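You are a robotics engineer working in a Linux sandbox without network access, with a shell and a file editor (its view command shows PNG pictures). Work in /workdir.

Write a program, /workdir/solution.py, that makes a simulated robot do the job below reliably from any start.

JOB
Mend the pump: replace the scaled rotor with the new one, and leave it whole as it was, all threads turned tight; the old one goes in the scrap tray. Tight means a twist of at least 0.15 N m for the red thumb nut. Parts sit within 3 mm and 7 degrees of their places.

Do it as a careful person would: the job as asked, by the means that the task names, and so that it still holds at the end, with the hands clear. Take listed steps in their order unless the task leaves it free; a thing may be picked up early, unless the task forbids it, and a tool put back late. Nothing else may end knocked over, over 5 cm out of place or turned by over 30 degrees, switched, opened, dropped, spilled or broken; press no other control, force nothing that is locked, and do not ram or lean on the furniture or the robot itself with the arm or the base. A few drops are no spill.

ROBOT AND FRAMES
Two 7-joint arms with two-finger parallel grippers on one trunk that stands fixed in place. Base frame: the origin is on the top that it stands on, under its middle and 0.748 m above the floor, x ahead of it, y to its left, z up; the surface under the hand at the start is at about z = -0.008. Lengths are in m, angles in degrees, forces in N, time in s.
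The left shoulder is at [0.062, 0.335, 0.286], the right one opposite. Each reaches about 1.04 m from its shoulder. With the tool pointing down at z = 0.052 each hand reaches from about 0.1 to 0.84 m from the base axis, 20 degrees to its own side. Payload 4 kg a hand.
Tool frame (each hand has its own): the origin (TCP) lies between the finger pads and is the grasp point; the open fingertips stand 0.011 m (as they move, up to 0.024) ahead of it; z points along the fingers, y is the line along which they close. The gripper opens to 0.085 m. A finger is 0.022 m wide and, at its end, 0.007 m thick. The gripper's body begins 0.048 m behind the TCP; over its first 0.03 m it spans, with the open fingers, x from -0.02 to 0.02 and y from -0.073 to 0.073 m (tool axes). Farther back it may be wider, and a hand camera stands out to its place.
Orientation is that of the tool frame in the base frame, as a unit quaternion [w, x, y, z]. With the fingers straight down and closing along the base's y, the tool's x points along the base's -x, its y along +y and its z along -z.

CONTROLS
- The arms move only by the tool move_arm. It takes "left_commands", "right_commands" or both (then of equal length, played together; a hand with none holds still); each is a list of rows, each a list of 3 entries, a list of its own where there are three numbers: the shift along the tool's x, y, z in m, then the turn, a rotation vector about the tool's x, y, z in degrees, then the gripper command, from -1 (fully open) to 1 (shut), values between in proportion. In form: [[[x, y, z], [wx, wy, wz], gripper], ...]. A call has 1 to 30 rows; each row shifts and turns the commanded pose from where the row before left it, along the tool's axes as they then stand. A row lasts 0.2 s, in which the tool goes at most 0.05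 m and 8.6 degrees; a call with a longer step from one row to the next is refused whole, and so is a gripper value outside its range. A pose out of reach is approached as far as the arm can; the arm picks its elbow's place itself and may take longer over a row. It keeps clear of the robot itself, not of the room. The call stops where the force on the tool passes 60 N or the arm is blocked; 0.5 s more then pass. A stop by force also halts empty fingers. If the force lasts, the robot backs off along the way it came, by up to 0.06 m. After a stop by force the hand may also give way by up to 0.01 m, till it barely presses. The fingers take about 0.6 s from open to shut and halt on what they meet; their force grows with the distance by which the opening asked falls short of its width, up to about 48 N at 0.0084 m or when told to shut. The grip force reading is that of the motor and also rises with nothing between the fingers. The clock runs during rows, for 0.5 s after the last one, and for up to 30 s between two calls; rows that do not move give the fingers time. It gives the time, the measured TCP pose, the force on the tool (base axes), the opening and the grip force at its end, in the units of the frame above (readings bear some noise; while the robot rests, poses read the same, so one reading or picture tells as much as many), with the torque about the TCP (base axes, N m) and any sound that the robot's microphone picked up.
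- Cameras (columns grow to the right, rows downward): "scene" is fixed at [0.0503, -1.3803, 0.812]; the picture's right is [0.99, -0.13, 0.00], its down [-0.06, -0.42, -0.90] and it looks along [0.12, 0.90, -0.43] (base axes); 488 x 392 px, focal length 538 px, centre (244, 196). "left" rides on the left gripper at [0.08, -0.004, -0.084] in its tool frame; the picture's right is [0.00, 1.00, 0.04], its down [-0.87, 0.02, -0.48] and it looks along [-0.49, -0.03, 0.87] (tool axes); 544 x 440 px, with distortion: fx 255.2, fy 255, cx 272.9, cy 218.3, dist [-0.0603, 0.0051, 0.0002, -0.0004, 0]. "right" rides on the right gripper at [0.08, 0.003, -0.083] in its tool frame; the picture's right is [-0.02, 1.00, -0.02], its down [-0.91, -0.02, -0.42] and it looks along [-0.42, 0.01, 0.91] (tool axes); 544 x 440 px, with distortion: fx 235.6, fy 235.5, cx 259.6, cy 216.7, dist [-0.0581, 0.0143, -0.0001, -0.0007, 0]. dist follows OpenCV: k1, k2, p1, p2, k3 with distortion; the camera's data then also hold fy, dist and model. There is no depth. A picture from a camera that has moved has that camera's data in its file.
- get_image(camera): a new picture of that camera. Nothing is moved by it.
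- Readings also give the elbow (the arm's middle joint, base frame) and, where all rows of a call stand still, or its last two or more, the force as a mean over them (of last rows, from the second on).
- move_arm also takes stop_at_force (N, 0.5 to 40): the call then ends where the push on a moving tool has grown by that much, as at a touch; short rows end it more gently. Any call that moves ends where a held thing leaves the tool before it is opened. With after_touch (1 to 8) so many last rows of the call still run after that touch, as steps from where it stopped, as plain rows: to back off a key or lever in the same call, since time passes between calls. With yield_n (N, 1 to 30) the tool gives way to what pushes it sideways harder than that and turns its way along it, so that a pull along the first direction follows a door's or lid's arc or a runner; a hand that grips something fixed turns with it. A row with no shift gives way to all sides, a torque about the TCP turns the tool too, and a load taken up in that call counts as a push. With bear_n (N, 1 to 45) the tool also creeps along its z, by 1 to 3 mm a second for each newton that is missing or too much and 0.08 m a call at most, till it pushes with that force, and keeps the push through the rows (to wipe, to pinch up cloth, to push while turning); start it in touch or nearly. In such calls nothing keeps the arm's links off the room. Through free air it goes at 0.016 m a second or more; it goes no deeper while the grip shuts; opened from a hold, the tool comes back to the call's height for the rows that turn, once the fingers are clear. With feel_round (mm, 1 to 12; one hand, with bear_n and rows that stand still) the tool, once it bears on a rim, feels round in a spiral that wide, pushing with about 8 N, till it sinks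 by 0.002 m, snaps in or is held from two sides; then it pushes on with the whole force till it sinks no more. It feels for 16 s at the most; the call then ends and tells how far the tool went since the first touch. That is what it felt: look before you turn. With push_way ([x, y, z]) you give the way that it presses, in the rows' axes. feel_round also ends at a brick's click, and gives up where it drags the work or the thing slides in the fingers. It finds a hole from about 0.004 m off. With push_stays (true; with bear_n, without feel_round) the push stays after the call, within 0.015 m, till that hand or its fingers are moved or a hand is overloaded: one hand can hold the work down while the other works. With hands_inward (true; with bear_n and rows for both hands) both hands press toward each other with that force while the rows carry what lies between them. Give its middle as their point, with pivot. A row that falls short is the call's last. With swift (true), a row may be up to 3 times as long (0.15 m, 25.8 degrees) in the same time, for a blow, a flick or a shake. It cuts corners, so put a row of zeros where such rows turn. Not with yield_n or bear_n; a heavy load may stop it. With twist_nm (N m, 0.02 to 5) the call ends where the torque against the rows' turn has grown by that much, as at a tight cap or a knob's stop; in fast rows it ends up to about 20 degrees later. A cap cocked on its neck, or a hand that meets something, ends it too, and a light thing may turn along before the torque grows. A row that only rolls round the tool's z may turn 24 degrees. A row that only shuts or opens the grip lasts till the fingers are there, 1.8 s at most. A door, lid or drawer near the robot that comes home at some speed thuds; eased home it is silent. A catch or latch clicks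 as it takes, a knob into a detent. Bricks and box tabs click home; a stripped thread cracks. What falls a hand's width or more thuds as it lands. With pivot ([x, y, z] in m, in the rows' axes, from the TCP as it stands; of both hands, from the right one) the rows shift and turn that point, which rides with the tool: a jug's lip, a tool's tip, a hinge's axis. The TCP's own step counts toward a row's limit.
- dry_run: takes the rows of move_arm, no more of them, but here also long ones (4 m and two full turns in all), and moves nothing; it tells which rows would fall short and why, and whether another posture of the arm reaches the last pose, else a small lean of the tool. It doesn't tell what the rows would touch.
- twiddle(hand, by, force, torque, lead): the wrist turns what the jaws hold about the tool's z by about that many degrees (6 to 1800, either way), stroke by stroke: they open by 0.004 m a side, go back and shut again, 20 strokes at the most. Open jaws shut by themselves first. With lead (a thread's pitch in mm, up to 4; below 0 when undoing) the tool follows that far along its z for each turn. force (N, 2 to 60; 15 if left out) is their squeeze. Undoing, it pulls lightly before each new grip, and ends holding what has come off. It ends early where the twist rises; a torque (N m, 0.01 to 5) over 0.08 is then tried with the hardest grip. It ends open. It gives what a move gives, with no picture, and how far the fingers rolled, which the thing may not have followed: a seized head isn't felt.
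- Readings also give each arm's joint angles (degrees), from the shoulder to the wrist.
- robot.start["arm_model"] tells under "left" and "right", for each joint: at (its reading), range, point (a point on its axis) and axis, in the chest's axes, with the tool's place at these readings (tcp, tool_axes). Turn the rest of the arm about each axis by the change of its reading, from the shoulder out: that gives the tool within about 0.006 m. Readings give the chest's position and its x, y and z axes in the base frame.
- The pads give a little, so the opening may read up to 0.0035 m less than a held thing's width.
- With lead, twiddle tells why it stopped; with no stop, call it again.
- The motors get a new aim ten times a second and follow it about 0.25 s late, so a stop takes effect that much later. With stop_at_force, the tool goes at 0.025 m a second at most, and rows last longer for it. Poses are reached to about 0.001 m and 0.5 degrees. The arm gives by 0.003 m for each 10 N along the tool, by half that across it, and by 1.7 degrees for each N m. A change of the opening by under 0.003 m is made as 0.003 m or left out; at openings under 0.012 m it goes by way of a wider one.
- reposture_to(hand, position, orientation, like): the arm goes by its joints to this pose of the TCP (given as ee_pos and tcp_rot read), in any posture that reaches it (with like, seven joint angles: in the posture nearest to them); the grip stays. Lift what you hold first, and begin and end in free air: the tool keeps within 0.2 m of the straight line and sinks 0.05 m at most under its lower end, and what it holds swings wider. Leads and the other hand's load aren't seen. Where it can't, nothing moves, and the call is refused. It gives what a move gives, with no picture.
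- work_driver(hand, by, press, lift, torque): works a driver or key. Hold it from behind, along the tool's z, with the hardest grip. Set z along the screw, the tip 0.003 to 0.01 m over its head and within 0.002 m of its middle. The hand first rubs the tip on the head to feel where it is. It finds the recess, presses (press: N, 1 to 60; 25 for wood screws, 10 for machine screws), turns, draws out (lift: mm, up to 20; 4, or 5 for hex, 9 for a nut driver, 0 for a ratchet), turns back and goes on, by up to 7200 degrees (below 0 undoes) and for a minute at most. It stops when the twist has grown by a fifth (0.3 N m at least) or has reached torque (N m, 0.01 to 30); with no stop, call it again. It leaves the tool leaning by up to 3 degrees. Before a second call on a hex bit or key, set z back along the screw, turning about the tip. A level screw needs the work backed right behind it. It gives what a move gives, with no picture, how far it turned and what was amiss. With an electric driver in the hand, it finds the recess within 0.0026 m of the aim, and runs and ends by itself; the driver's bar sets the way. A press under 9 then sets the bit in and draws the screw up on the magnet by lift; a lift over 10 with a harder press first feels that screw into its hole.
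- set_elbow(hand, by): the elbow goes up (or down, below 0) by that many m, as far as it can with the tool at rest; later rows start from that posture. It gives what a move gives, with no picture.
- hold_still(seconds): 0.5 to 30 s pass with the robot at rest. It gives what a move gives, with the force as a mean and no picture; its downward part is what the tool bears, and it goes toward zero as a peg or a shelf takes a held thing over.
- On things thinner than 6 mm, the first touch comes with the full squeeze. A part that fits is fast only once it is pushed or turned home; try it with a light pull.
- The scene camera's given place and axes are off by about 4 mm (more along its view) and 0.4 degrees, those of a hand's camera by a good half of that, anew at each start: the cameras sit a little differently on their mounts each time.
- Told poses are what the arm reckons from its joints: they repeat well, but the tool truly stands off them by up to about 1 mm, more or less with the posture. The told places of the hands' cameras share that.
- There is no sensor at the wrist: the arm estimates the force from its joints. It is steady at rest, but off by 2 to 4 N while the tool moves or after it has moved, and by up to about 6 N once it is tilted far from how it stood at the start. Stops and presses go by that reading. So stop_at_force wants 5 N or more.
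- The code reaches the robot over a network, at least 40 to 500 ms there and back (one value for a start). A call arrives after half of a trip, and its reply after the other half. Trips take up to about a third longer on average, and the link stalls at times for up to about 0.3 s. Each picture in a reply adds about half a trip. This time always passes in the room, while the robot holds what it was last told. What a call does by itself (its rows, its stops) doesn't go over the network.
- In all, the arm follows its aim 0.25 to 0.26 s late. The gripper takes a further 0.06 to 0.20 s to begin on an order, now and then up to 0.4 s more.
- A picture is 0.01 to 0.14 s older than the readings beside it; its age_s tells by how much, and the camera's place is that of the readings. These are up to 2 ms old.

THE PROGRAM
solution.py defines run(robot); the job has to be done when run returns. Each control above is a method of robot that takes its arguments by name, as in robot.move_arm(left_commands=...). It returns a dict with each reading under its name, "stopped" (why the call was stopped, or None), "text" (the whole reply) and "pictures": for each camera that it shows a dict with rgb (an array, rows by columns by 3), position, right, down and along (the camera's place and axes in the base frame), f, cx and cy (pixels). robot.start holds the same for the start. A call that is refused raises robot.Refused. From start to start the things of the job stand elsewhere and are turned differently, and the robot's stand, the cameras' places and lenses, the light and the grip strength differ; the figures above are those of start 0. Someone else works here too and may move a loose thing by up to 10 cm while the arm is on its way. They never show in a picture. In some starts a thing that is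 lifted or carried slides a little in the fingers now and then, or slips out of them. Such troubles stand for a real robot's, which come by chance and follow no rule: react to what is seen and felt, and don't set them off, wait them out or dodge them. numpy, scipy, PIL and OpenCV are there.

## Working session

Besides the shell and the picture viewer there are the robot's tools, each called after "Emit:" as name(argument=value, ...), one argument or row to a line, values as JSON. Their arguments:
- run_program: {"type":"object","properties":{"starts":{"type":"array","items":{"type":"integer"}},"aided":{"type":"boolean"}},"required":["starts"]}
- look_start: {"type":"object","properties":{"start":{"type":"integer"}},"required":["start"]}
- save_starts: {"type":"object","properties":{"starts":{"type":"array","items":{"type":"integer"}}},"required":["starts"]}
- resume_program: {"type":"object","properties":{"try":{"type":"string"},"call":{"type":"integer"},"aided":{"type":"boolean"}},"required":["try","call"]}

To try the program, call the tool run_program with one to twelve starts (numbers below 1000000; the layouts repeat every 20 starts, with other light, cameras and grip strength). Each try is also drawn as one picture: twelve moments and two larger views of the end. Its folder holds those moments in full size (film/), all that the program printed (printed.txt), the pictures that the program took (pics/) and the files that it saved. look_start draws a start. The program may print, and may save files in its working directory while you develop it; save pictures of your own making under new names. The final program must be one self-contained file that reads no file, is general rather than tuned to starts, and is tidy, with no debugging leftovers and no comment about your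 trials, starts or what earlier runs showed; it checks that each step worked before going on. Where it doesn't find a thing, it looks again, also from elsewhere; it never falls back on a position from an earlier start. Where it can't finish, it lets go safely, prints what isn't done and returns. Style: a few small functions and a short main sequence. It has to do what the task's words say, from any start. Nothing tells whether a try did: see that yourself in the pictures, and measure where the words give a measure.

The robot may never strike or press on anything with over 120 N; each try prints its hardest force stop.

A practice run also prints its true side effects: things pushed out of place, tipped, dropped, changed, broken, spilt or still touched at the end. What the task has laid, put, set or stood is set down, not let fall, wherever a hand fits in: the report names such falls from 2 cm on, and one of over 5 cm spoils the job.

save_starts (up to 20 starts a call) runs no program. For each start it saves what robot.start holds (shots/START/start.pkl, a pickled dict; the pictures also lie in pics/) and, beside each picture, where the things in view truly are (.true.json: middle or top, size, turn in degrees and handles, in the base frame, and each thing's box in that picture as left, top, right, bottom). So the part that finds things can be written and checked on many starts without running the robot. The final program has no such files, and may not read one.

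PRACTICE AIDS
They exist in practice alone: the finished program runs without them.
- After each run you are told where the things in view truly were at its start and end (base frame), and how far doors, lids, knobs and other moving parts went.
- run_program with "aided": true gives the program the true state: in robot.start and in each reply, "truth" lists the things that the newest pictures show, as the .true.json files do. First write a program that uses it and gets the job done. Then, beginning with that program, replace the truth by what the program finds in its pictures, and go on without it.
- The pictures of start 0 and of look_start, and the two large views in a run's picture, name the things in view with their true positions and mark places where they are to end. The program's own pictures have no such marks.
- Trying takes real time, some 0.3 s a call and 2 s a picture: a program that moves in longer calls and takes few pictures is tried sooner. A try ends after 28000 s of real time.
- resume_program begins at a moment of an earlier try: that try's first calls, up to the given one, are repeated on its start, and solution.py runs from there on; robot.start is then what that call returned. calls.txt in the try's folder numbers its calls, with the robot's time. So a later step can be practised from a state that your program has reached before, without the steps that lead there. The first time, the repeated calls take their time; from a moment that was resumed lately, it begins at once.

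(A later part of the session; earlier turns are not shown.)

View /workdir/pics/a.png

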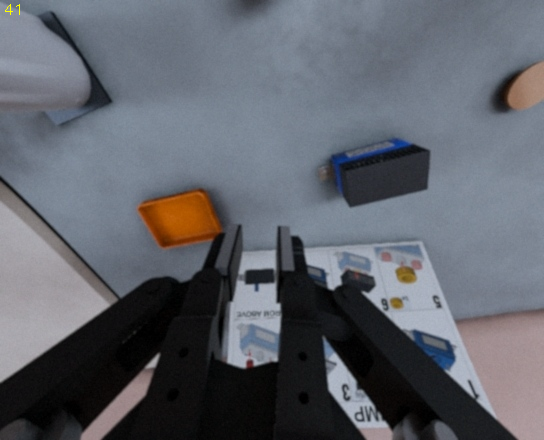

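```bash
cd /workdir && wc -l src/* && cat src/a_geom.py src/b_view.py
```

```text
  294 src/a_geom.py
  179 src/b_view.py
   96 src/c_map.py
  150 src/d_hand.py
  564 src/e_job.py
   44 src/z_dev.py
 1327 total
"""Mends the cooler pump: takes it apart, swaps the scaled rotor for the new one and builds it up again."""
from contextlib import suppress
from dataclasses import dataclass, replace
from functools import cached_property
from itertools import product

import cv2
import numpy as np
from scipy import ndimage
from scipy.spatial.transform import Rotation

inv = np.linalg.inv
norm = np.linalg.norm


class Trouble(Exception):
    """A step that did not work."""


class Blocked(Trouble):
    """The hand could not get where it was to go."""


class Astray(Trouble):
    """A part lies where the hand cannot see or reach it."""


# ---------------------------------------------------------------- poses (4 x 4 matrices)

def frame(place=(0, 0, 0), yaw=0.0, pitch=0.0, roll=0.0):
    pose = np.eye(4)
    if yaw or pitch or roll:
        pose[:3, :3] = Rotation.from_euler("ZYX", [yaw, pitch, roll], degrees=True).as_matrix()
    pose[:3, 3] = place
    return pose


def nudge(change):
    """The pose for a shift (m) and a rotation vector (degrees)."""
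    pose = np.eye(4)
    pose[:3, :3] = cv2.Rodrigues(np.radians(change[3:6]))[0]
    pose[:3, 3] = change[:3]
    return pose


def pointing_down(place, facing, lean=0.0):
    """The tool pose at a place, with the camera's side facing that way."""
    return frame(place, facing, lean, 180)


def carried(pose, points):
    return np.asarray(points) @ pose[:3, :3].T + pose[:3, 3]


def raised(pose, by):
    return frame((0, 0, by)) @ pose


def at_height(pose, z):
    return raised(pose, z - pose[2, 3])


def bearing(vectors):
    return np.degrees(np.arctan2(vectors[..., 1], vectors[..., 0]))


def heading(poses):
    """Where the x axis points on the table, however far the pose is pitched."""
    return bearing(poses[..., :3, 1] * np.sign(poses[..., 2, 2:3] + 0.2)) - 90


def wrapped(angle, period=360):
    return (angle + period / 2) % period - period / 2


def turn_vector(pose):
    return Rotation.from_matrix(pose[:3, :3]).as_rotvec(degrees=True)


def distance(a, b):
    return norm(a[:3, 3] - b[:3, 3])


def tilt(poses):
    return np.degrees(np.arccos(np.clip(poses[..., 2, 2], -1, 1)))


def grid(middle, reach, step):
    """A level square of points round the middle."""
    offsets = np.arange(-reach, reach + step / 2, step)
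    return np.stack(np.meshgrid(offsets, offsets, [0], indexing="ij"), -1)[:, :, 0] + middle


# ---------------------------------------------------------------- shapes

class Prism:
    """An upright block with rounded corners, or a hole of that form. Sizes are given in mm."""

    def __init__(self, length, width, bottom, top, corner=0, x=0, y=0, yaw=0, hole=False):
        self.sizes, self.yaw, self.blade = np.array([length, width, bottom, top, corner, x, y]), yaw, width == 0
        self.corner, self.bottom, self.top, self.hole = corner / 1e3, bottom / 1e3, top / 1e3, hole
        self.core = np.array([length, width]) / 2e3 - self.corner
        self.pose = frame((x / 1e3, y / 1e3, 0), yaw)
        angles = np.radians(np.arange(1, 362, 2))
        self.outward = np.c_[np.cos(angles), np.sin(angles)]
        self.border = np.sign(self.outward) * self.core + self.corner * self.outward
        run = np.r_[0, np.cumsum(norm(np.diff(self.border, axis=0), axis=1))]
        count = int(np.clip(run[-1] / 0.003, 12, 56))
        marks = (np.arange(count) + 0.5) / count * run[-1]
        self.rim, ahead = (np.stack([np.interp(m, run, c) for c in self.border.T], 1) for m in (marks, marks + 1e-6))
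        self.along = (ahead - self.rim) / 1e-6
        rims = [np.insert(self.rim, 2, z, axis=1) for z in (self.bottom, self.top)]
        self.corners = carried(self.pose, np.vstack(rims))

    def scaled(self, by):
        return Prism(*self.sizes * by, self.yaw, self.hole)

    def hides(self, points, eye):
        """Which of the points lie behind the block as seen from the eye."""
        points, eye = carried(inv(self.pose), points), carried(inv(self.pose), eye)
        rays = (eye - points) / norm(eye - points, axis=1, keepdims=True)
        ends = np.clip(([self.bottom, self.top] - points[:, 2:]) / (rays[:, 2:] + 1e-12), 5e-4, 2)
        axis = -(points * rays)[:, :2].sum(1, keepdims=True) / (1.000001 - rays[:, 2:] ** 2)
        steps = np.c_[np.linspace(*ends.T, 12, axis=1), np.maximum(axis, 5e-4)]
        on_rays = points[:, None] + rays[:, None] * steps[..., None]
        beyond = np.abs(on_rays[..., :2]) - self.core
        depth = self.corner - norm(np.maximum(beyond, 0), axis=2) - np.minimum(beyond.max(2), 0)
        level = (on_rays[..., 2] > self.bottom - 1e-6) & (on_rays[..., 2] < self.top + 1e-6)
        return ((depth > 1e-4) & level).any(1)

    def edges(self, eye):
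        """The edges that face the eye. A row holds a point, the edge's direction, and 1 on a thin bright blade."""
        eye = carried(inv(self.pose), eye)
        away, walled = eye[:2] - self.rim, self.top > self.bottom and not self.hole
        facing = (away[:, 0] * self.along[:, 1] > away[:, 1] * self.along[:, 0]) & walled
        rows = [np.insert(np.c_[self.rim, self.along], [2, 4], [z, 0], axis=1)[facing | is_open]
                for z, is_open in ((self.top, eye[2] > self.top), (self.bottom, eye[2] < self.bottom))]
        grazed = np.diff(((eye[:2] - self.border) * self.outward).sum(1) > 0) & walled
        rows = np.vstack(rows + [(*point, z, 0, 0, 1) for point in self.border[1:][grazed]
                                 for z in np.arange(self.bottom + 0.002, self.top, 0.0025)])
        return np.c_[carried(self.pose, rows[:, :3]), rows[:, 3:] @ self.pose[:3, :3].T, np.full(len(rows), self.blade)]


def disc(diameter, bottom, top, **more):
    return Prism(diameter, diameter, bottom, top, diameter / 2, **more)


def hidden(points, eye, prisms):
    return np.any([prism.hides(points, eye) for prism in prisms if not (prism.hole or prism.blade)], axis=0)


def outline(shape):
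    """Points on the upper and lower rims of a shape's blocks."""
    return np.vstack([prism.corners for prism in shape if not prism.hole])


def fingertip(gap):
    """How far the fingertips stand ahead of the TCP at this opening."""
    return np.sqrt(0.0571 ** 2 - (gap / 2 - 0.0049) ** 2) - 0.0327


def gripper_shape(gap):
    tip, half = fingertip(gap) * 1e3, gap * 500
    pads = [Prism(23, 8, tip - 40, tip + 1, y=side * (half + 4.5)) for side in (-1, 1)]
    links = [Prism(30, 36, -70, tip - 36, y=side * (half + 19)) for side in (-1, 1)]
    return pads + links + [Prism(50, 146, -90, -50)]


# ---------------------------------------------------------------- the things of the job

def grasp(height, width, depth, lean=0, roll=0, axes=np.eye(4)):
    """A tool pose in a part's axes, with the fingertips that deep past a point of its axis, and the width there."""
    return axes @ pointing_down((0, 0, height), 0, lean) @ frame((0, 0, depth - fingertip(width)), roll), width


@dataclass(eq=False)
class Part:
    """Lengths are those of a pump of nominal size; colours are ranges of hue, saturation and brightness."""
    name: str
    shape: list
    colour: tuple
    symmetry: int              # it looks the same when turned by this angle
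    width: float = 0.0         # where the fingers take it
    hold: float = 0.0          # height of the fingertips above its foot
    entry: float = 0.0         # how far it slides down into its seat
    thread: float = 0.0        # how far it is screwed down after that
    seat: np.ndarray = None    # where it belongs
    pose: np.ndarray = None    # where it was last seen
    upsets: tuple = ()         # pitch and roll of the ways it may fall over, the nearest to standing first
    fallen: bool = False       # it has left the fingers and was not seen since
    strayed: bool = False      # it had to be searched for, and may be upside down
    least: float = 0.40        # the likeness at which it counts as found
    soft: bool = False         # it is held lightly, so as to stay round

    def sized(self, pump, size):
        return replace(self, shape=[prism.scaled(size) for prism in self.shape], width=self.width * size,
                       hold=self.hold * size, entry=self.entry * size, seat=pump @ frame(self.seat[:3, 3] * size))

    @property
    def squeeze(self):
        """By how much the jaws aim under its width."""
        return 0.003 if self.soft else 0.010

    @property
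    def seated(self):
        return (self.seat is not None and tilt(self.pose) < 4
                and (np.abs(self.pose - self.seat)[:3, 3] < [0.004, 0.004, 0.004 + self.thread]).all())

    @property
    def centre(self):
        return np.array([0, 0, outline(self.shape)[:, 2].max() / 2])

    @property
    def spins(self):
        """The turns about its axis that make no difference to the hand."""
        return np.array([frame(yaw=yaw) for yaw in range(0, 360, self.symmetry)])

    def resting(self, pitch, roll):
        pose = frame(pitch=pitch, roll=roll) @ frame(-self.centre)
        return raised(pose, -carried(pose, outline(self.shape))[:, 2].min())

    @property
    def rests(self):
        """The poses in which it can stand or lie at the origin."""
        return [frame()] + [self.resting(*turn) for turn in self.upsets]

    @property
    def perches(self):
        """Rough poses in which it can lie on top of something or lean against it."""
        return ([raised(rest, level) for rest, level in product(self.rests, (0.012, 0.036, 0.06, 0.084))]
                + [self.resting(*turn) for turn in ((25, 0), (50, 0), (0, 35))])

    @property
    def upset(self):
        """The number of the rest that it is in: 0 if it stands."""
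        ups = (self.pose @ self.spins)[:, 2, :3]
        return int(np.argmax([(ups @ rest[2, :3]).max() for rest in self.rests]))

    @property
    def top_grasp(self):
        return grasp(self.hold, self.width, 0)

    @property
    def grasps(self):
        """All ways to take it. The first ones lead on from each of its rests in turn."""
        block, length = max(self.shape, key=lambda prism: prism.corner), 2 * self.centre[2]
        waist = max(block.top - 0.004, 0.015), max(self.width, 2 * block.corner)
        shank = 0.4 * self.shape[0].top, 2 * self.shape[0].corner
        grasps = [self.top_grasp]
        if not block.corner:    # a box is tumbled by its edges
            for roll, (height, width) in zip((0, -90, 180, 90), [(length, self.width), (self.width, length)] * 2):
                end = frame((-block.core[0], 0, length / 2), roll=roll)
                grasps.append(grasp(height / 2, width, 0.018, -45, axes=end))
        elif self.upsets:       # a round thing is taken aslant, across, or end to end
            grasps += [grasp(*waist, 0.004, lean) for lean in (-55, -45, -65)]
            grasps += [grasp(*at, 0.005, *turn) for at, *turn in product((waist, shank), (-75, -90, -105), (0, 180))]
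            grasps += [grasp(length / 2, length, 0.005, -90, roll) for roll in (-90, 90)]
        else:                   # a plate is taken by its round boss, from any side
            grasps += [grasp(self.hold, self.width, 0, roll=roll) for roll in (45, 90, 135)]
        return grasps + [grasp(*waist, 0.007, lean) for lean in (-35, -25, -15, 15, 25)]


BLACK = (-180, 0, 0), (180, 0.42, 0.85)
GREY = (-180, 0, 0.45), (180, 0.25, 1.7)
PALE = (-180, 0, 0.6), (180, 0.24, 9)
RED = (-18, 0.22, 0.12), (25, 1, 9)
ORANGE = (4, 0.3, 0.4), (38, 1, 9)
YELLOW = (26, 0.25, 0.25), (62, 1, 9)
BROWN = (16, 0.22, 0.1), (52, 1, 9)
ROUND = 15

IMPELLER = [disc(36, 32, 32), disc(10.5, 31, 52.3), *(Prism(35, 0, 41, 41, yaw=yaw) for yaw in (0, 60, 120))]
COVER_SHAPE = [Prism(102.6, 49, 0, 5.8), disc(21.5, 5.8, 22.5), disc(15, 0, 22.5, hole=True),
               disc(8, 0, 5.8, x=38, hole=True), disc(8, 0, 5.8, x=-38, hole=True)]
STRAINER = Part("strainer", [Prism(114.4, 59.2, 0, 41)], BLACK, 180,
                width=0.0595, hold=0.018, entry=0.035, seat=frame((0, 0, 0.051)),
                upsets=((90, 0), (0, 90), (0, 180)))
RING = Part("filter ring", [disc(43, 0, 18.5), disc(23.3, 0, 18.5, hole=True)], YELLOW, ROUND,
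            width=0.043, hold=0.006, entry=0.017, seat=frame((0, 0, 0.0655)),
            upsets=((90, 0),), soft=True)
NUTS = [Part("thumb nut", [disc(22.2, 1.5, 14.8), disc(6.7, 0, 14.8, hole=True)], RED, ROUND,
             width=0.0222, hold=0.003, entry=0.014, seat=frame((x, 0, 0.0652)),
             upsets=((90, 0),), thread=0.007, least=0.32) for x in (0.038, -0.038)]
COVER = Part("cover", COVER_SHAPE, PALE, 180,
             width=0.0217, hold=0.009, entry=0.02, seat=frame((0, 0, 0.059)))
OLD_ROTOR = Part("scaled rotor", [disc(19.7, 0.5, 30), *IMPELLER], BROWN, 60,
                 width=0.0113, hold=0.0435, entry=0.042, seat=frame((0, 0, 0.0175)),
                 upsets=((75, 0),), least=0.18)
NEW_ROTOR = replace(OLD_ROTOR, name="new rotor", shape=[disc(17.5, 0.5, 30), *IMPELLER], colour=PALE)
TRAY = Part("scrap tray", [Prism(125, 97, 24, 24, 10)], ORANGE, 180, least=0.35)
BODY = Part("pump body", [Prism(110, 60, 0, 59), Prism(160, 22, 0, 8), Prism(12, 116, 20, 40),
                          disc(8, 59, 79, x=38), disc(8, 59, 79, x=-38)], BLACK, 180, seat=frame())
TRAY_FLOOR = 0.004
THREAD_PITCH = 0.00125


# ---------------------------------------------------------------- seeing

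class Camera:
    """What all pictures of the hand camera share: the error of its mount and the colour of the table."""

    def __init__(self):
        self.error, self.greys = np.zeros(6), []


class View:
    """A picture of the hand camera, with the pose of the tool when it was taken."""

    def __init__(self, camera, picture, tool, gap):
        self.camera, self.tool, self.gripper = camera, tool, gripper_shape(gap)
        self.told = frame(picture["position"])
        self.told[:3, :3] = Rotation.from_matrix(np.c_[picture["right"], picture["down"], picture["along"]]).as_matrix()
        self.focal = np.array([picture["f"], picture.get("fy", picture["f"])])
        self.centre = np.array([picture["cx"], picture["cy"]])
        self.lens = picture.get("dist", np.zeros(5))
        self.rgb = cv2.GaussianBlur(np.asarray(picture["rgb"], np.float32), (0, 0), 0.8)
        self.light = cv2.GaussianBlur(np.asarray(picture["rgb"], np.float32) ** 2, (0, 0), 0.8)
        slopes = (cv2.Scharr(self.rgb, -1, 1, 0) + 1j * cv2.Scharr(self.rgb, -1, 0, 1)) / 32
        self.busy = ndimage.gaussian_filter((np.abs(slopes) ** 2).sum(2), 0.8)
        self.grain = ndimage.gaussian_filter((slopes ** 2).sum(2), 0.8) / (self.busy + 16)
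        camera.greys.append(np.median(self.rgb[:len(self.rgb) // 2], axis=(0, 1)))

    @property
    def pose(self):
        return self.told @ nudge(self.camera.error)

    @cached_property
    def bare(self):
        """The bare table: the largest smooth patch of its colour."""
        smooth = (self.busy < 4 * np.percentile(self.busy, 40) + 6) & self.coloured(GREY)
        specks = ndimage.label(~smooth)[0]
        smooth |= (np.bincount(specks.ravel()) < 12)[specks]
        patches = ndimage.label(ndimage.binary_erosion(smooth, iterations=7, border_value=1))[0]
        largest = np.bincount(patches.ravel(), minlength=2)[1:].argmax() + 1
        return ndimage.binary_dilation(patches == largest, iterations=7)

    def coloured(self, colour):
        hsv = cv2.cvtColor((self.rgb + 1) / np.median(self.camera.greys, axis=0), cv2.COLOR_RGB2HSV)
        hsv[..., 0] = wrapped(hsv[..., 0])
        return ((hsv >= colour[0]) & (hsv <= colour[1])).all(2)

    def pixels(self, points):
        """Where points show in the picture, as column + 1j * row."""
        x, y, z = np.moveaxis(carried(inv(self.pose), points), -1, 0)
        ray = (x + 1j * y) / np.maximum(z, 1e-3)
        k1, k2, p1, p2, k3 = self.lens
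        r2 = np.minimum(np.abs(ray) ** 2, 3.5)
        ray = ray * (1 + r2 * (k1 + r2 * (k2 + r2 * k3)) + 2 * (p2 * ray.real + p1 * ray.imag)) + (p2 + 1j * p1) * r2
        return ray.real * self.focal[0] + self.centre[0] + 1j * (ray.imag * self.focal[1] + self.centre[1])

    def trace(self, edges, pose):
        """The pixels of edge points and the unit steps across the edges."""
        here = self.pixels(carried(pose, edges[:, :3]))
        along = self.pixels(carried(pose, edges[:, :3] + 1e-4 * edges[:, 3:6])) - here
        return here, 1j * along / (np.abs(along) + 1e-12)

    def facing_edges(self, shape, pose):
        eye = carried(inv(pose), self.pose[:3, 3])
        edges = np.vstack([prism.edges(eye) for prism in shape if not prism.blade or tilt(pose) < 35])
        return edges[~hidden(edges[:, :3], eye, shape)]

    def visible_edges(self, shape, pose):
        edges = self.facing_edges(shape, pose)
        return edges[self.shows(carried(pose, edges[:, :3]))]

    def shows(self, points):
        """Which points lie in the picture and not behind the gripper."""
        behind = hidden(carried(inv(self.tool), points), carried(inv(self.tool), self.pose[:3, 3]), self.gripper)
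        return sample(np.ones(self.grain.shape, bool), self.pixels(points)) & ~behind

    def edges_near(self, edges, pose, reach):
        """By how many pixels the picture's edge misses each edge point, and how distinct it is (0 to 1)."""
        pixels, across = self.trace(edges, pose)
        steps = np.arange(-reach - 2, reach + 2.1, 0.5)
        line = (pixels[:, None] + across[:, None] * steps).astype(np.complex64)
        light = cv2.remap(self.light, line.real.copy(), line.imag.copy(), cv2.INTER_CUBIC, None, cv2.BORDER_REPLICATE)
        light /= np.sqrt(4 * light.mean(1, keepdims=True).clip(0) + 400)
        crest = norm(np.maximum(light[:, 3:-3] - (light[:, :-6] + light[:, 6:]) / 2, 0), axis=2)
        slope = np.where(edges[:, 6:], 2 * crest, norm(light[:, 4:-2] - light[:, 2:-4], axis=2))
        before, peak, after = slope[:, :-2], slope[:, 1:-1], slope[:, 2:]
        clear = ((peak > before) & (peak >= after)) * peak ** 2 / (peak ** 2 + 100)
        best = np.arange(len(pixels)), np.argmax(clear * np.exp(-(steps[4:-4] / reach) ** 2), axis=1)
        fine = 0.25 * (after - before)[best] / np.maximum((2 * peak - before - after)[best], 1e-3)
        return steps[4:-4][best[1]] + np.clip(fine, -0.25, 0.25), clear[best]


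def sample(image, pixels):
    """The image's values at these pixels, and zero outside it."""
    columns, rows = np.rint(pixels.real).astype(int), np.rint(pixels.imag).astype(int)
    inside = (columns >= 2) & (columns < image.shape[1] - 2) & (rows >= 2) & (rows < image.shape[0] - 2)
    return image[rows * inside, columns * inside] * inside


def fit(shape, pose, views, slack, reaches=(5, 3, 2, 1.5), camera_slack=(0,) * 6):
    """Moves a shape until its edges lie on those in the views.

    slack tells how far it may shift (m) and turn (degrees) along level axes, and by what share it may grow.
    With camera_slack the error of the camera's mount is corrected as well.
    """
    camera, slack = views[0].camera, np.r_[slack, camera_slack]
    axes, error = frame(pose[:3, 3], heading(pose)), camera.error
    moves = np.diag(slack)[slack > 0]
    amounts = np.zeros(len(moves))

    def apply(amounts):
        change = amounts @ moves
        camera.error = error + change[7:]
        return axes @ nudge(change) @ np.diag([1 + change[6]] * 3 + [1]) @ inv(axes) @ pose

    def traced(now):
        return np.hstack([view.trace(edges, now) for view, edges in seen])

    for reach in reaches:
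        now = apply(amounts)
        seen = [(view, edges) for view in views if len(edges := view.visible_edges(shape, now))]
        if not seen:
            break
        miss, clear = np.hstack([view.edges_near(edges, now, reach) for view, edges in seen])
        here, across = traced(now)
        moved = np.array([traced(apply(amounts + unit / 100))[0] for unit in np.eye(len(moves))])
        rates = ((moved - here) / across).real * 100
        step = np.zeros(len(moves))
        for _ in range(4):
            weighted = rates * clear / (1 + ((miss - step @ rates) / (0.3 * reach)) ** 2)
            step = np.linalg.solve(weighted @ rates.T + np.eye(len(moves)), weighted @ miss - amounts)
        amounts = amounts + step
    return apply(amounts)


def all_round(agreement, across):
    """The mean agreement of edge points with a picture, less what is owed to edges of one direction alone."""
    mean = agreement.mean(-1)
    return mean - np.abs((agreement * across ** 2).mean(-1) - mean * (across ** 2).mean())


def likeness(part, pose, view, shade=0.0):
    """How well the view shows the part at this pose, from 0 to 1, by its edges and, but for the shade, its colour."""
    edges = view.visible_edges(part.shape, pose)
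    if len(edges) < 8:
        return 0.0
    pixels, across = view.trace(edges, pose)
    miss, clear = view.edges_near(edges, pose, 2)
    inside = pixels.mean() + np.outer([0.5, 0.75], pixels - pixels.mean())
    hue = np.clip(2 * sample(view.coloured(part.colour), inside).mean(), shade, 1)
    agreement = (sample(view.grain, pixels) / across ** 2).real * np.exp(-miss ** 2 / 2) * (clear > 0)
    return hue * all_round(agreement, across) * len(edges) / (len(edges) + 8)


def best_fit(part, starts, view, slack, shade=0.0):
    """Fits the part from several starts, with a liking for the first. Gives the best likeness and its pose."""
    poses = [fit(part.shape, start, [view], slack) for start in starts]
    scores = [likeness(part, pose, view, shade) - 0.04 * (pose is not poses[0]) for pose in poses]
    return max(scores), poses[np.argmax(scores)]


def guesses(part, view, cells, rests):
    """The few poses, each one of the rests at one of the cells, at which the view looks most like the part."""
    middle = carried(rests[0], outline(part.shape)).mean(0) * [0, 0, 1]
    hint = ndimage.uniform_filter(1.0 * (view.coloured(part.colour) & ~view.bare), 13)
    cells = cells[sample(hint, view.pixels(cells + middle)) > 0.15]
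    cells = cells[view.shows(cells + middle)]
    tiles = np.floor(cells[:, :2] / 0.08) @ [1, 1000]
    found = []
    for tile in (cells[tiles == key] for key in np.unique(tiles)):
        scores = []
        for rest in rests:
            edges = view.facing_edges(part.shape, frame(tile.mean(0)) @ rest)[::2]
            across = view.trace(edges, frame(tile.mean(0)) @ rest)[1]
            grain = sample(view.grain, view.pixels(tile[:, None] + carried(rest, edges[:, :3])))
            scores.append(all_round((grain / across ** 2).real, across))
        rest, cell = np.unravel_index(np.argmax(scores), np.shape(scores))
        found.append((np.max(scores), frame(tile[cell]) @ rests[rest]))
    return [pose for score, pose in sorted(found, key=lambda guess: -guess[0])[:3] if score > 0.12]
```

```bash
cd /workdir && cat src/c_map.py src/d_hand.py
```

```text
MIDDLE = (0.4, 0)    # of the room in front of the robot


def spot_strainer(views):
    """The strainer's pose, grown to the pump's size, if at least two views agree on it."""
    lid = replace(STRAINER, shape=[Prism(112, 58, 41, 41)])
    cells = grid((*MIDDLE, 0.045), 0.42, 0.005).reshape(-1, 3)
    cells = cells[sum(sample(view.bare, view.pixels(cells + [0, 0, 0.02])) for view in views) < 2]
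    rests = [frame(yaw=yaw) for yaw in range(0, 180, 6)]
    best, found = 0.38, None
    for guess in [guess for view in views[-2:] for guess in guesses(lid, view, cells, rests)]:
        pose = fit(STRAINER.shape, guess, views, (0.01, 0.01, 0.008, 0, 0, 5, 0.05), (8, 5, 3, 2))
        scores = [likeness(STRAINER, fit(STRAINER.shape, pose, [view], (0.002, 0.002, 0.002, 0, 0, 0, 0)), view)
                  for view in views]
        if sorted(scores)[-2] > best and 0.8 < norm(pose[:, 0]) < 1.2 and abs(pose[2, 3] - 0.045) < 0.03:
            best, found = sorted(scores)[-2], pose
    return found


# ---------------------------------------------------------------- the table and the room on it

class Table:
    """Knows how high things stand on the table, and so where there is room for the hand and for parts."""

    CELL = 0.005
    LEVELS = np.arange(0, 0.13, 0.02)

    def __init__(self, z, posts, parts):
        self.z, self.parts = z, parts
        self.cells = grid((*MIDDLE, z), 0.6, self.CELL)
        self.posts = norm(self.cells[..., None, :2] - posts, axis=-1).min(-1) < 0.055
        self.votes = np.zeros((len(self.LEVELS), *self.cells.shape[:2]))

    def add(self, view):
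        """Wherever a view shows bare table, nothing stands in its line of sight."""
        self.votes += [sample(view.bare, view.pixels(self.cells + [0, 0, level])) for level in self.LEVELS]

    def index(self, points):
        places = np.rint((points[..., :2] - self.cells[0, 0, :2]) / self.CELL).astype(int)
        return tuple(np.moveaxis(places.clip(0, len(self.cells) - 1), -1, 0))

    def others(self, part):
        return [other for other in self.parts if other is not part and other.pose is not None and not other.fallen]

    def footprint(self, points):
        hull = cv2.convexHull(np.int32(np.c_[self.index(points)[::-1]]))
        return cv2.fillConvexPoly(np.zeros(self.cells.shape[:2]), hull, 1) > 0

    def taken(self, leaving_out):
        """For each level, the cells in which something stands or may stand."""
        unknown = np.logical_and.accumulate(self.votes < 2)
        known = np.zeros_like(unknown)
        for part in self.others(None):
            for block in part.shape:
                points = carried(part.pose, block.corners)
                below = self.LEVELS < points[:, 2].max() - self.z - 0.004
                known[below] |= self.footprint(points) & (part is not leaving_out)
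                if block is part.shape[0]:
                    unknown[~below] &= ndimage.distance_transform_edt(~self.footprint(points)) * self.CELL > 0.03
        return known | unknown | self.posts

    def open_cells(self, middle, reach, step):
        """The points round the middle at which nothing big and tall stands."""
        cells = grid((*middle[:2], self.z), reach, step)
        shut = self.posts | (ndimage.distance_transform_edt(self.votes.max(0) == 0) * self.CELL > 0.04)
        return cells[~shut[self.index(cells)]]

    def crowding(self, poses, balls, leaving_out):
        """By how much balls (x, y, z, radius) that ride with each pose come too near to things or the table."""
        room = np.array([ndimage.distance_transform_edt(~level) - ndimage.distance_transform_edt(level)
                         for level in self.taken(leaving_out)]) * self.CELL
        middles = np.swapaxes(poses[..., :3, :3] @ balls[:, :3].T + poses[..., :3, 3:], -1, -2)
        heights, radii = middles[..., 2] - self.z, balls[:, 3]
        levels = np.digitize(heights - radii / 2, self.LEVELS[1:])
        too_near, too_low = radii + 0.025 - room[(levels, *self.index(middles))], 1.3 * radii - 0.005 - heights
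        return too_near.clip(0) + 10 * too_low.clip(0)


def locate(part, views, cells, rests, perches=()):
    """Likenesses and poses, the best first, at which at least two of the views show the part over one of the cells."""
    found, upright_yaws = [], range(0, part.symmetry, {ROUND: ROUND, 60: 10, 180: 6}[part.symmetry])
    for way, perched in [*product(rests, [False]), *product(perches, [True])]:
        if tilt(way) > 120:    # upside down it looks as it does upright
            continue
        yaws = np.arange(0, 359, 11.6) if tilt(way) else upright_yaws
        rise, lean, trust = (0.012, 12, 0.85) if perched else (0.0005, 0, 1)
        hits = [best_fit(part, [guess], view, (0.004, 0.004, 0, lean, lean, 6, 0))
                for view in views for guess in guesses(part, view, cells, [frame(yaw=yaw) @ way for yaw in yaws])]
        poses = [fit(part.shape, pose, views, (0.008, 0.008, rise, lean, lean, 6, 0), (8, 5, 3, 2, 1.5))
                 for score, pose in hits if score > 0.6 * part.least]
        found += [(sorted(likeness(part, pose, view) for view in views)[-2] * trust, pose) for pose in poses]
    found.sort(key=lambda hit: -hit[0])
    note('locate', part.name, [(round(float(a), 2), q[:3, 3].round(3), round(tilt(q))) for a, q in found[:2]], found=found)
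    return [(score, pose) for score, pose in found if score > 0.7 * part.least]


# ---------------------------------------------------------------- the hand

FULL_GAP = 0.085
FINGER_ROOM = 0.018    # how much wider than a part the fingers open for it
WRIST = 0.309          # from the TCP back to the wrist's bend
PLAIN_POSTURE = [0, 10, 0, 50, 0, 90, 0]


def between(start, end, count):
    """So many evenly spaced poses, the last one at the end."""
    turn = turn_vector(inv(start) @ end)
    return [frame((end - start)[:3, 3] * share) @ start @ nudge(np.r_[0, 0, 0, turn * share])
            for share in np.arange(1, count + 1) / count]


class Hand:
    def __init__(self, robot, side):
        self.robot, self.side, self.camera, self.opening = robot, side, Camera(), FULL_GAP
        self.shoulder = np.add(robot.start["arm_model"][side]["point"][1], robot.start["chest position"])
        self.posts = np.array([(0, 0), self.shoulder[:2] * [1, -1]])    # the trunk and the other arm's base
        self.load, self.held = None, None                                # a part, and its pose in the tool's axes
        self.mirror, self.contorted = (1 if side == "right" else -1), False
        self.read(robot.start)

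    def read(self, reply):
        self.pose = frame(reply[self.side + "_ee_pos"])
        self.pose[:3, :3] = Rotation.from_quat(np.roll(reply[self.side + "_tcp_rot"], -1)).as_matrix()
        self.push, self.torque = reply[self.side + "_force"][2], reply[self.side + "_torque"][2]
        self.gap, self.text = reply[self.side + "_finger_gap"], reply["text"]
        *_, wrist_bend, wrist_roll = reply[self.side + "_joint angles"]
        self.wrist = self.mirror * wrist_roll
        self.contorted |= wrist_bend < 0 or "out of reach" in self.text

    def order(self, control, **arguments):
        """Calls a control of the robot. Tells why the arm stopped early, if it did."""
        try:
            reply = control(**arguments)
        except self.robot.Refused as refusal:
            raise Blocked(f"a move was refused ({refusal})") from refusal
        self.read(reply)
        if "out of reach" in self.text:
            raise Blocked("a pose was out of reach")
        return reply["stopped"]

    def play(self, steps, **options):
        """Makes steps, each given in the tool's axes. Tells why the arm stopped early, if it did."""
        grip = float(np.clip(1 - 2 * self.opening / FULL_GAP, -1, 1))
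        rows, owed = [], np.zeros(3)
        for step in steps:
            shift = (owed + step[:3, 3]).round(4)    # the robot takes whole tenths of a millimetre
            owed = (owed + step[:3, 3] - shift) @ step[:3, :3]
            rows.append([shift.tolist(), turn_vector(step).tolist(), grip])
        for first in range(0, len(rows), 30):
            options[self.side + "_commands"] = rows[first:first + 30]
            if stopped := self.order(self.robot.move_arm, **options):
                return stopped
        return None

    def move(self, *goals, pace=0.04, **options):
        poses, gap = [self.pose], self.gap
        for goal in goals:
            count = max(distance(poses[-1], goal) / pace, norm(turn_vector(inv(poses[-1]) @ goal)) / 8, 0.1)
            poses += between(poses[-1], goal, int(np.ceil(count)))
        stopped = self.play([inv(a) @ b for a, b in zip(poses, poses[1:])] + [frame()] * 2, **options)
        if self.load and self.gap < gap - 0.003:
            raise Trouble(f"the {self.load.name} slipped out of the fingers")
        return stopped

    def go(self, *goals, **options):
        """A move that must not be stopped."""
        stopped = self.move(*goals, **options)
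        if "left the tool" in self.text and (not self.load or self.load.soft):    # only said reliably of a firm grip
            stopped = self.move(goals[-1], **options)
        if stopped:
            raise Blocked(stopped)

    def lower(self, *goals, force=6):
        """Moves gently and tells whether the tool touched something on the way."""
        return bool(self.move(*goals, pace=0.004, stop_at_force=force)) or (self.pose - goals[-1])[2, 3] > 0.003

    def roll(self, angle, lead=0.0, pace=11.5, rest=0, **options):
        """Rolls the tool about its own axis, going ahead by the lead for each turn."""
        count = max(1, int(np.ceil(abs(angle) / pace)))
        step = frame((0, 0, lead * angle / 360 / count), angle / count)
        return self.play([step] * count + [frame()] * rest, **options)

    def jaws(self, opening):
        self.opening = opening
        self.play([frame()])

    def park(self):
        """Lifts the hand high out of the other one's way. A contorted arm gets its plain posture back."""
        place = pointing_down(self.shoulder + [0.46, 0, 0.33], 0, -33)
        with suppress(Blocked):
            self.go(at_height(self.pose, max(0.36, self.pose[2, 3])))
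            if not self.contorted:
                self.go(*self.swing(place))
        if self.contorted:
            self.order(self.robot.reposture_to, hand=self.side, position=place[:3, 3].tolist(), like=PLAIN_POSTURE,
                       orientation=np.roll(Rotation.from_matrix(place[:3, :3]).as_quat(), 1).tolist())
            self.contorted = False

    def look(self):
        return View(self.camera, self.robot.get_image(camera=self.side)["pictures"][self.side], self.pose, self.gap)

    def outward(self, places):
        return bearing(places - self.shoulder)

    def twist(self, poses):
        """How far the wrist is rolled from its middle at these poses."""
        return wrapped(heading(poses) - self.outward(poses[..., :3, 3] - WRIST * poses[..., :3, 2]))

    def elbow_room(self, places):
        return norm(places[..., None, :2] - self.posts, axis=-1).min(-1) - 0.172

    def strain(self, poses, margin=0.0):
        """By how much the poses lie beyond the arm's reach, less a margin."""
        stretch = norm(poses[..., :3, 3] - WRIST * poses[..., :3, 2] - self.shoulder, axis=-1)
        room = self.elbow_room(poses[..., :3, 3] - WRIST / 2 * poses[..., :3, 2])
        excess = np.array([0.262 - stretch, stretch - 0.715, (np.abs(self.twist(poses)) - 150) / 1e3, -room])
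        return (excess + margin).clip(0).sum(0)

    def over(self, place, z, twist):
        """A pose to look from, as nearly above the place as the arm reaches with ease."""
        spots = grid((*place[:2], z), 0.5, 0.01).reshape(-1, 3)
        reach, longest = norm((spots - self.shoulder)[:, :2], axis=1), np.interp(z, [0.15, 0.35], [0.66, 0.55])
        spots = spots[(reach > 0.26) & (reach < longest) & (self.elbow_room(spots) > 0.04)]
        spot = spots[norm(spots[:, :2] - place[:2], axis=1).argmin()]
        return pointing_down(spot, self.outward(spot) + twist)

    def swing(self, goal, bend=0.0):
        """Poses on a way to the goal, bent sideways, along which the wrist does not roll through its stop."""
        line, start, end = goal[:3, 3] - self.pose[:3, 3], self.twist(self.pose), self.twist(goal)
        start = self.wrist + wrapped(start - self.wrist)
        turn = end - start + wrapped(heading(goal) - end - heading(self.pose) + start)
        sideways = np.cross(line, [0, 0, 1]) / (norm(line) + 1e-9) * bend
        count = int(max((norm(line) + 2 * abs(bend)) / 0.036, abs(turn) / 7.5)) + 1
        shares = np.arange(1, count + 1) / count
        leans = between(frame(-self.pose[:3, 3]) @ self.pose, frame(yaw=-turn) @ frame(-goal[:3, 3]) @ goal, count)
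        return np.array([frame(self.pose[:3, 3] + line * share + sideways * np.sin(np.pi * share), turn * share) @ lean
                         for share, lean in zip(shares, leans)])


def hand_balls(gap):
    """Balls (x, y, z, radius) in the tool's axes that stand for fingers, knuckles, body, wrist and camera."""
    return np.array([(0, side * (gap / 2 + out), z, radius) for side in (-1, 1)
                     for out, z, radius in ((0.004, 0.01, 0.012), (0.02, -0.035, 0.022))]
                    + [(0, 0, -0.1, 0.05), (0, 0, -0.2, 0.05), (0, 0, -WRIST, 0.05), (0.085, 0, -0.1, 0.04)])
```

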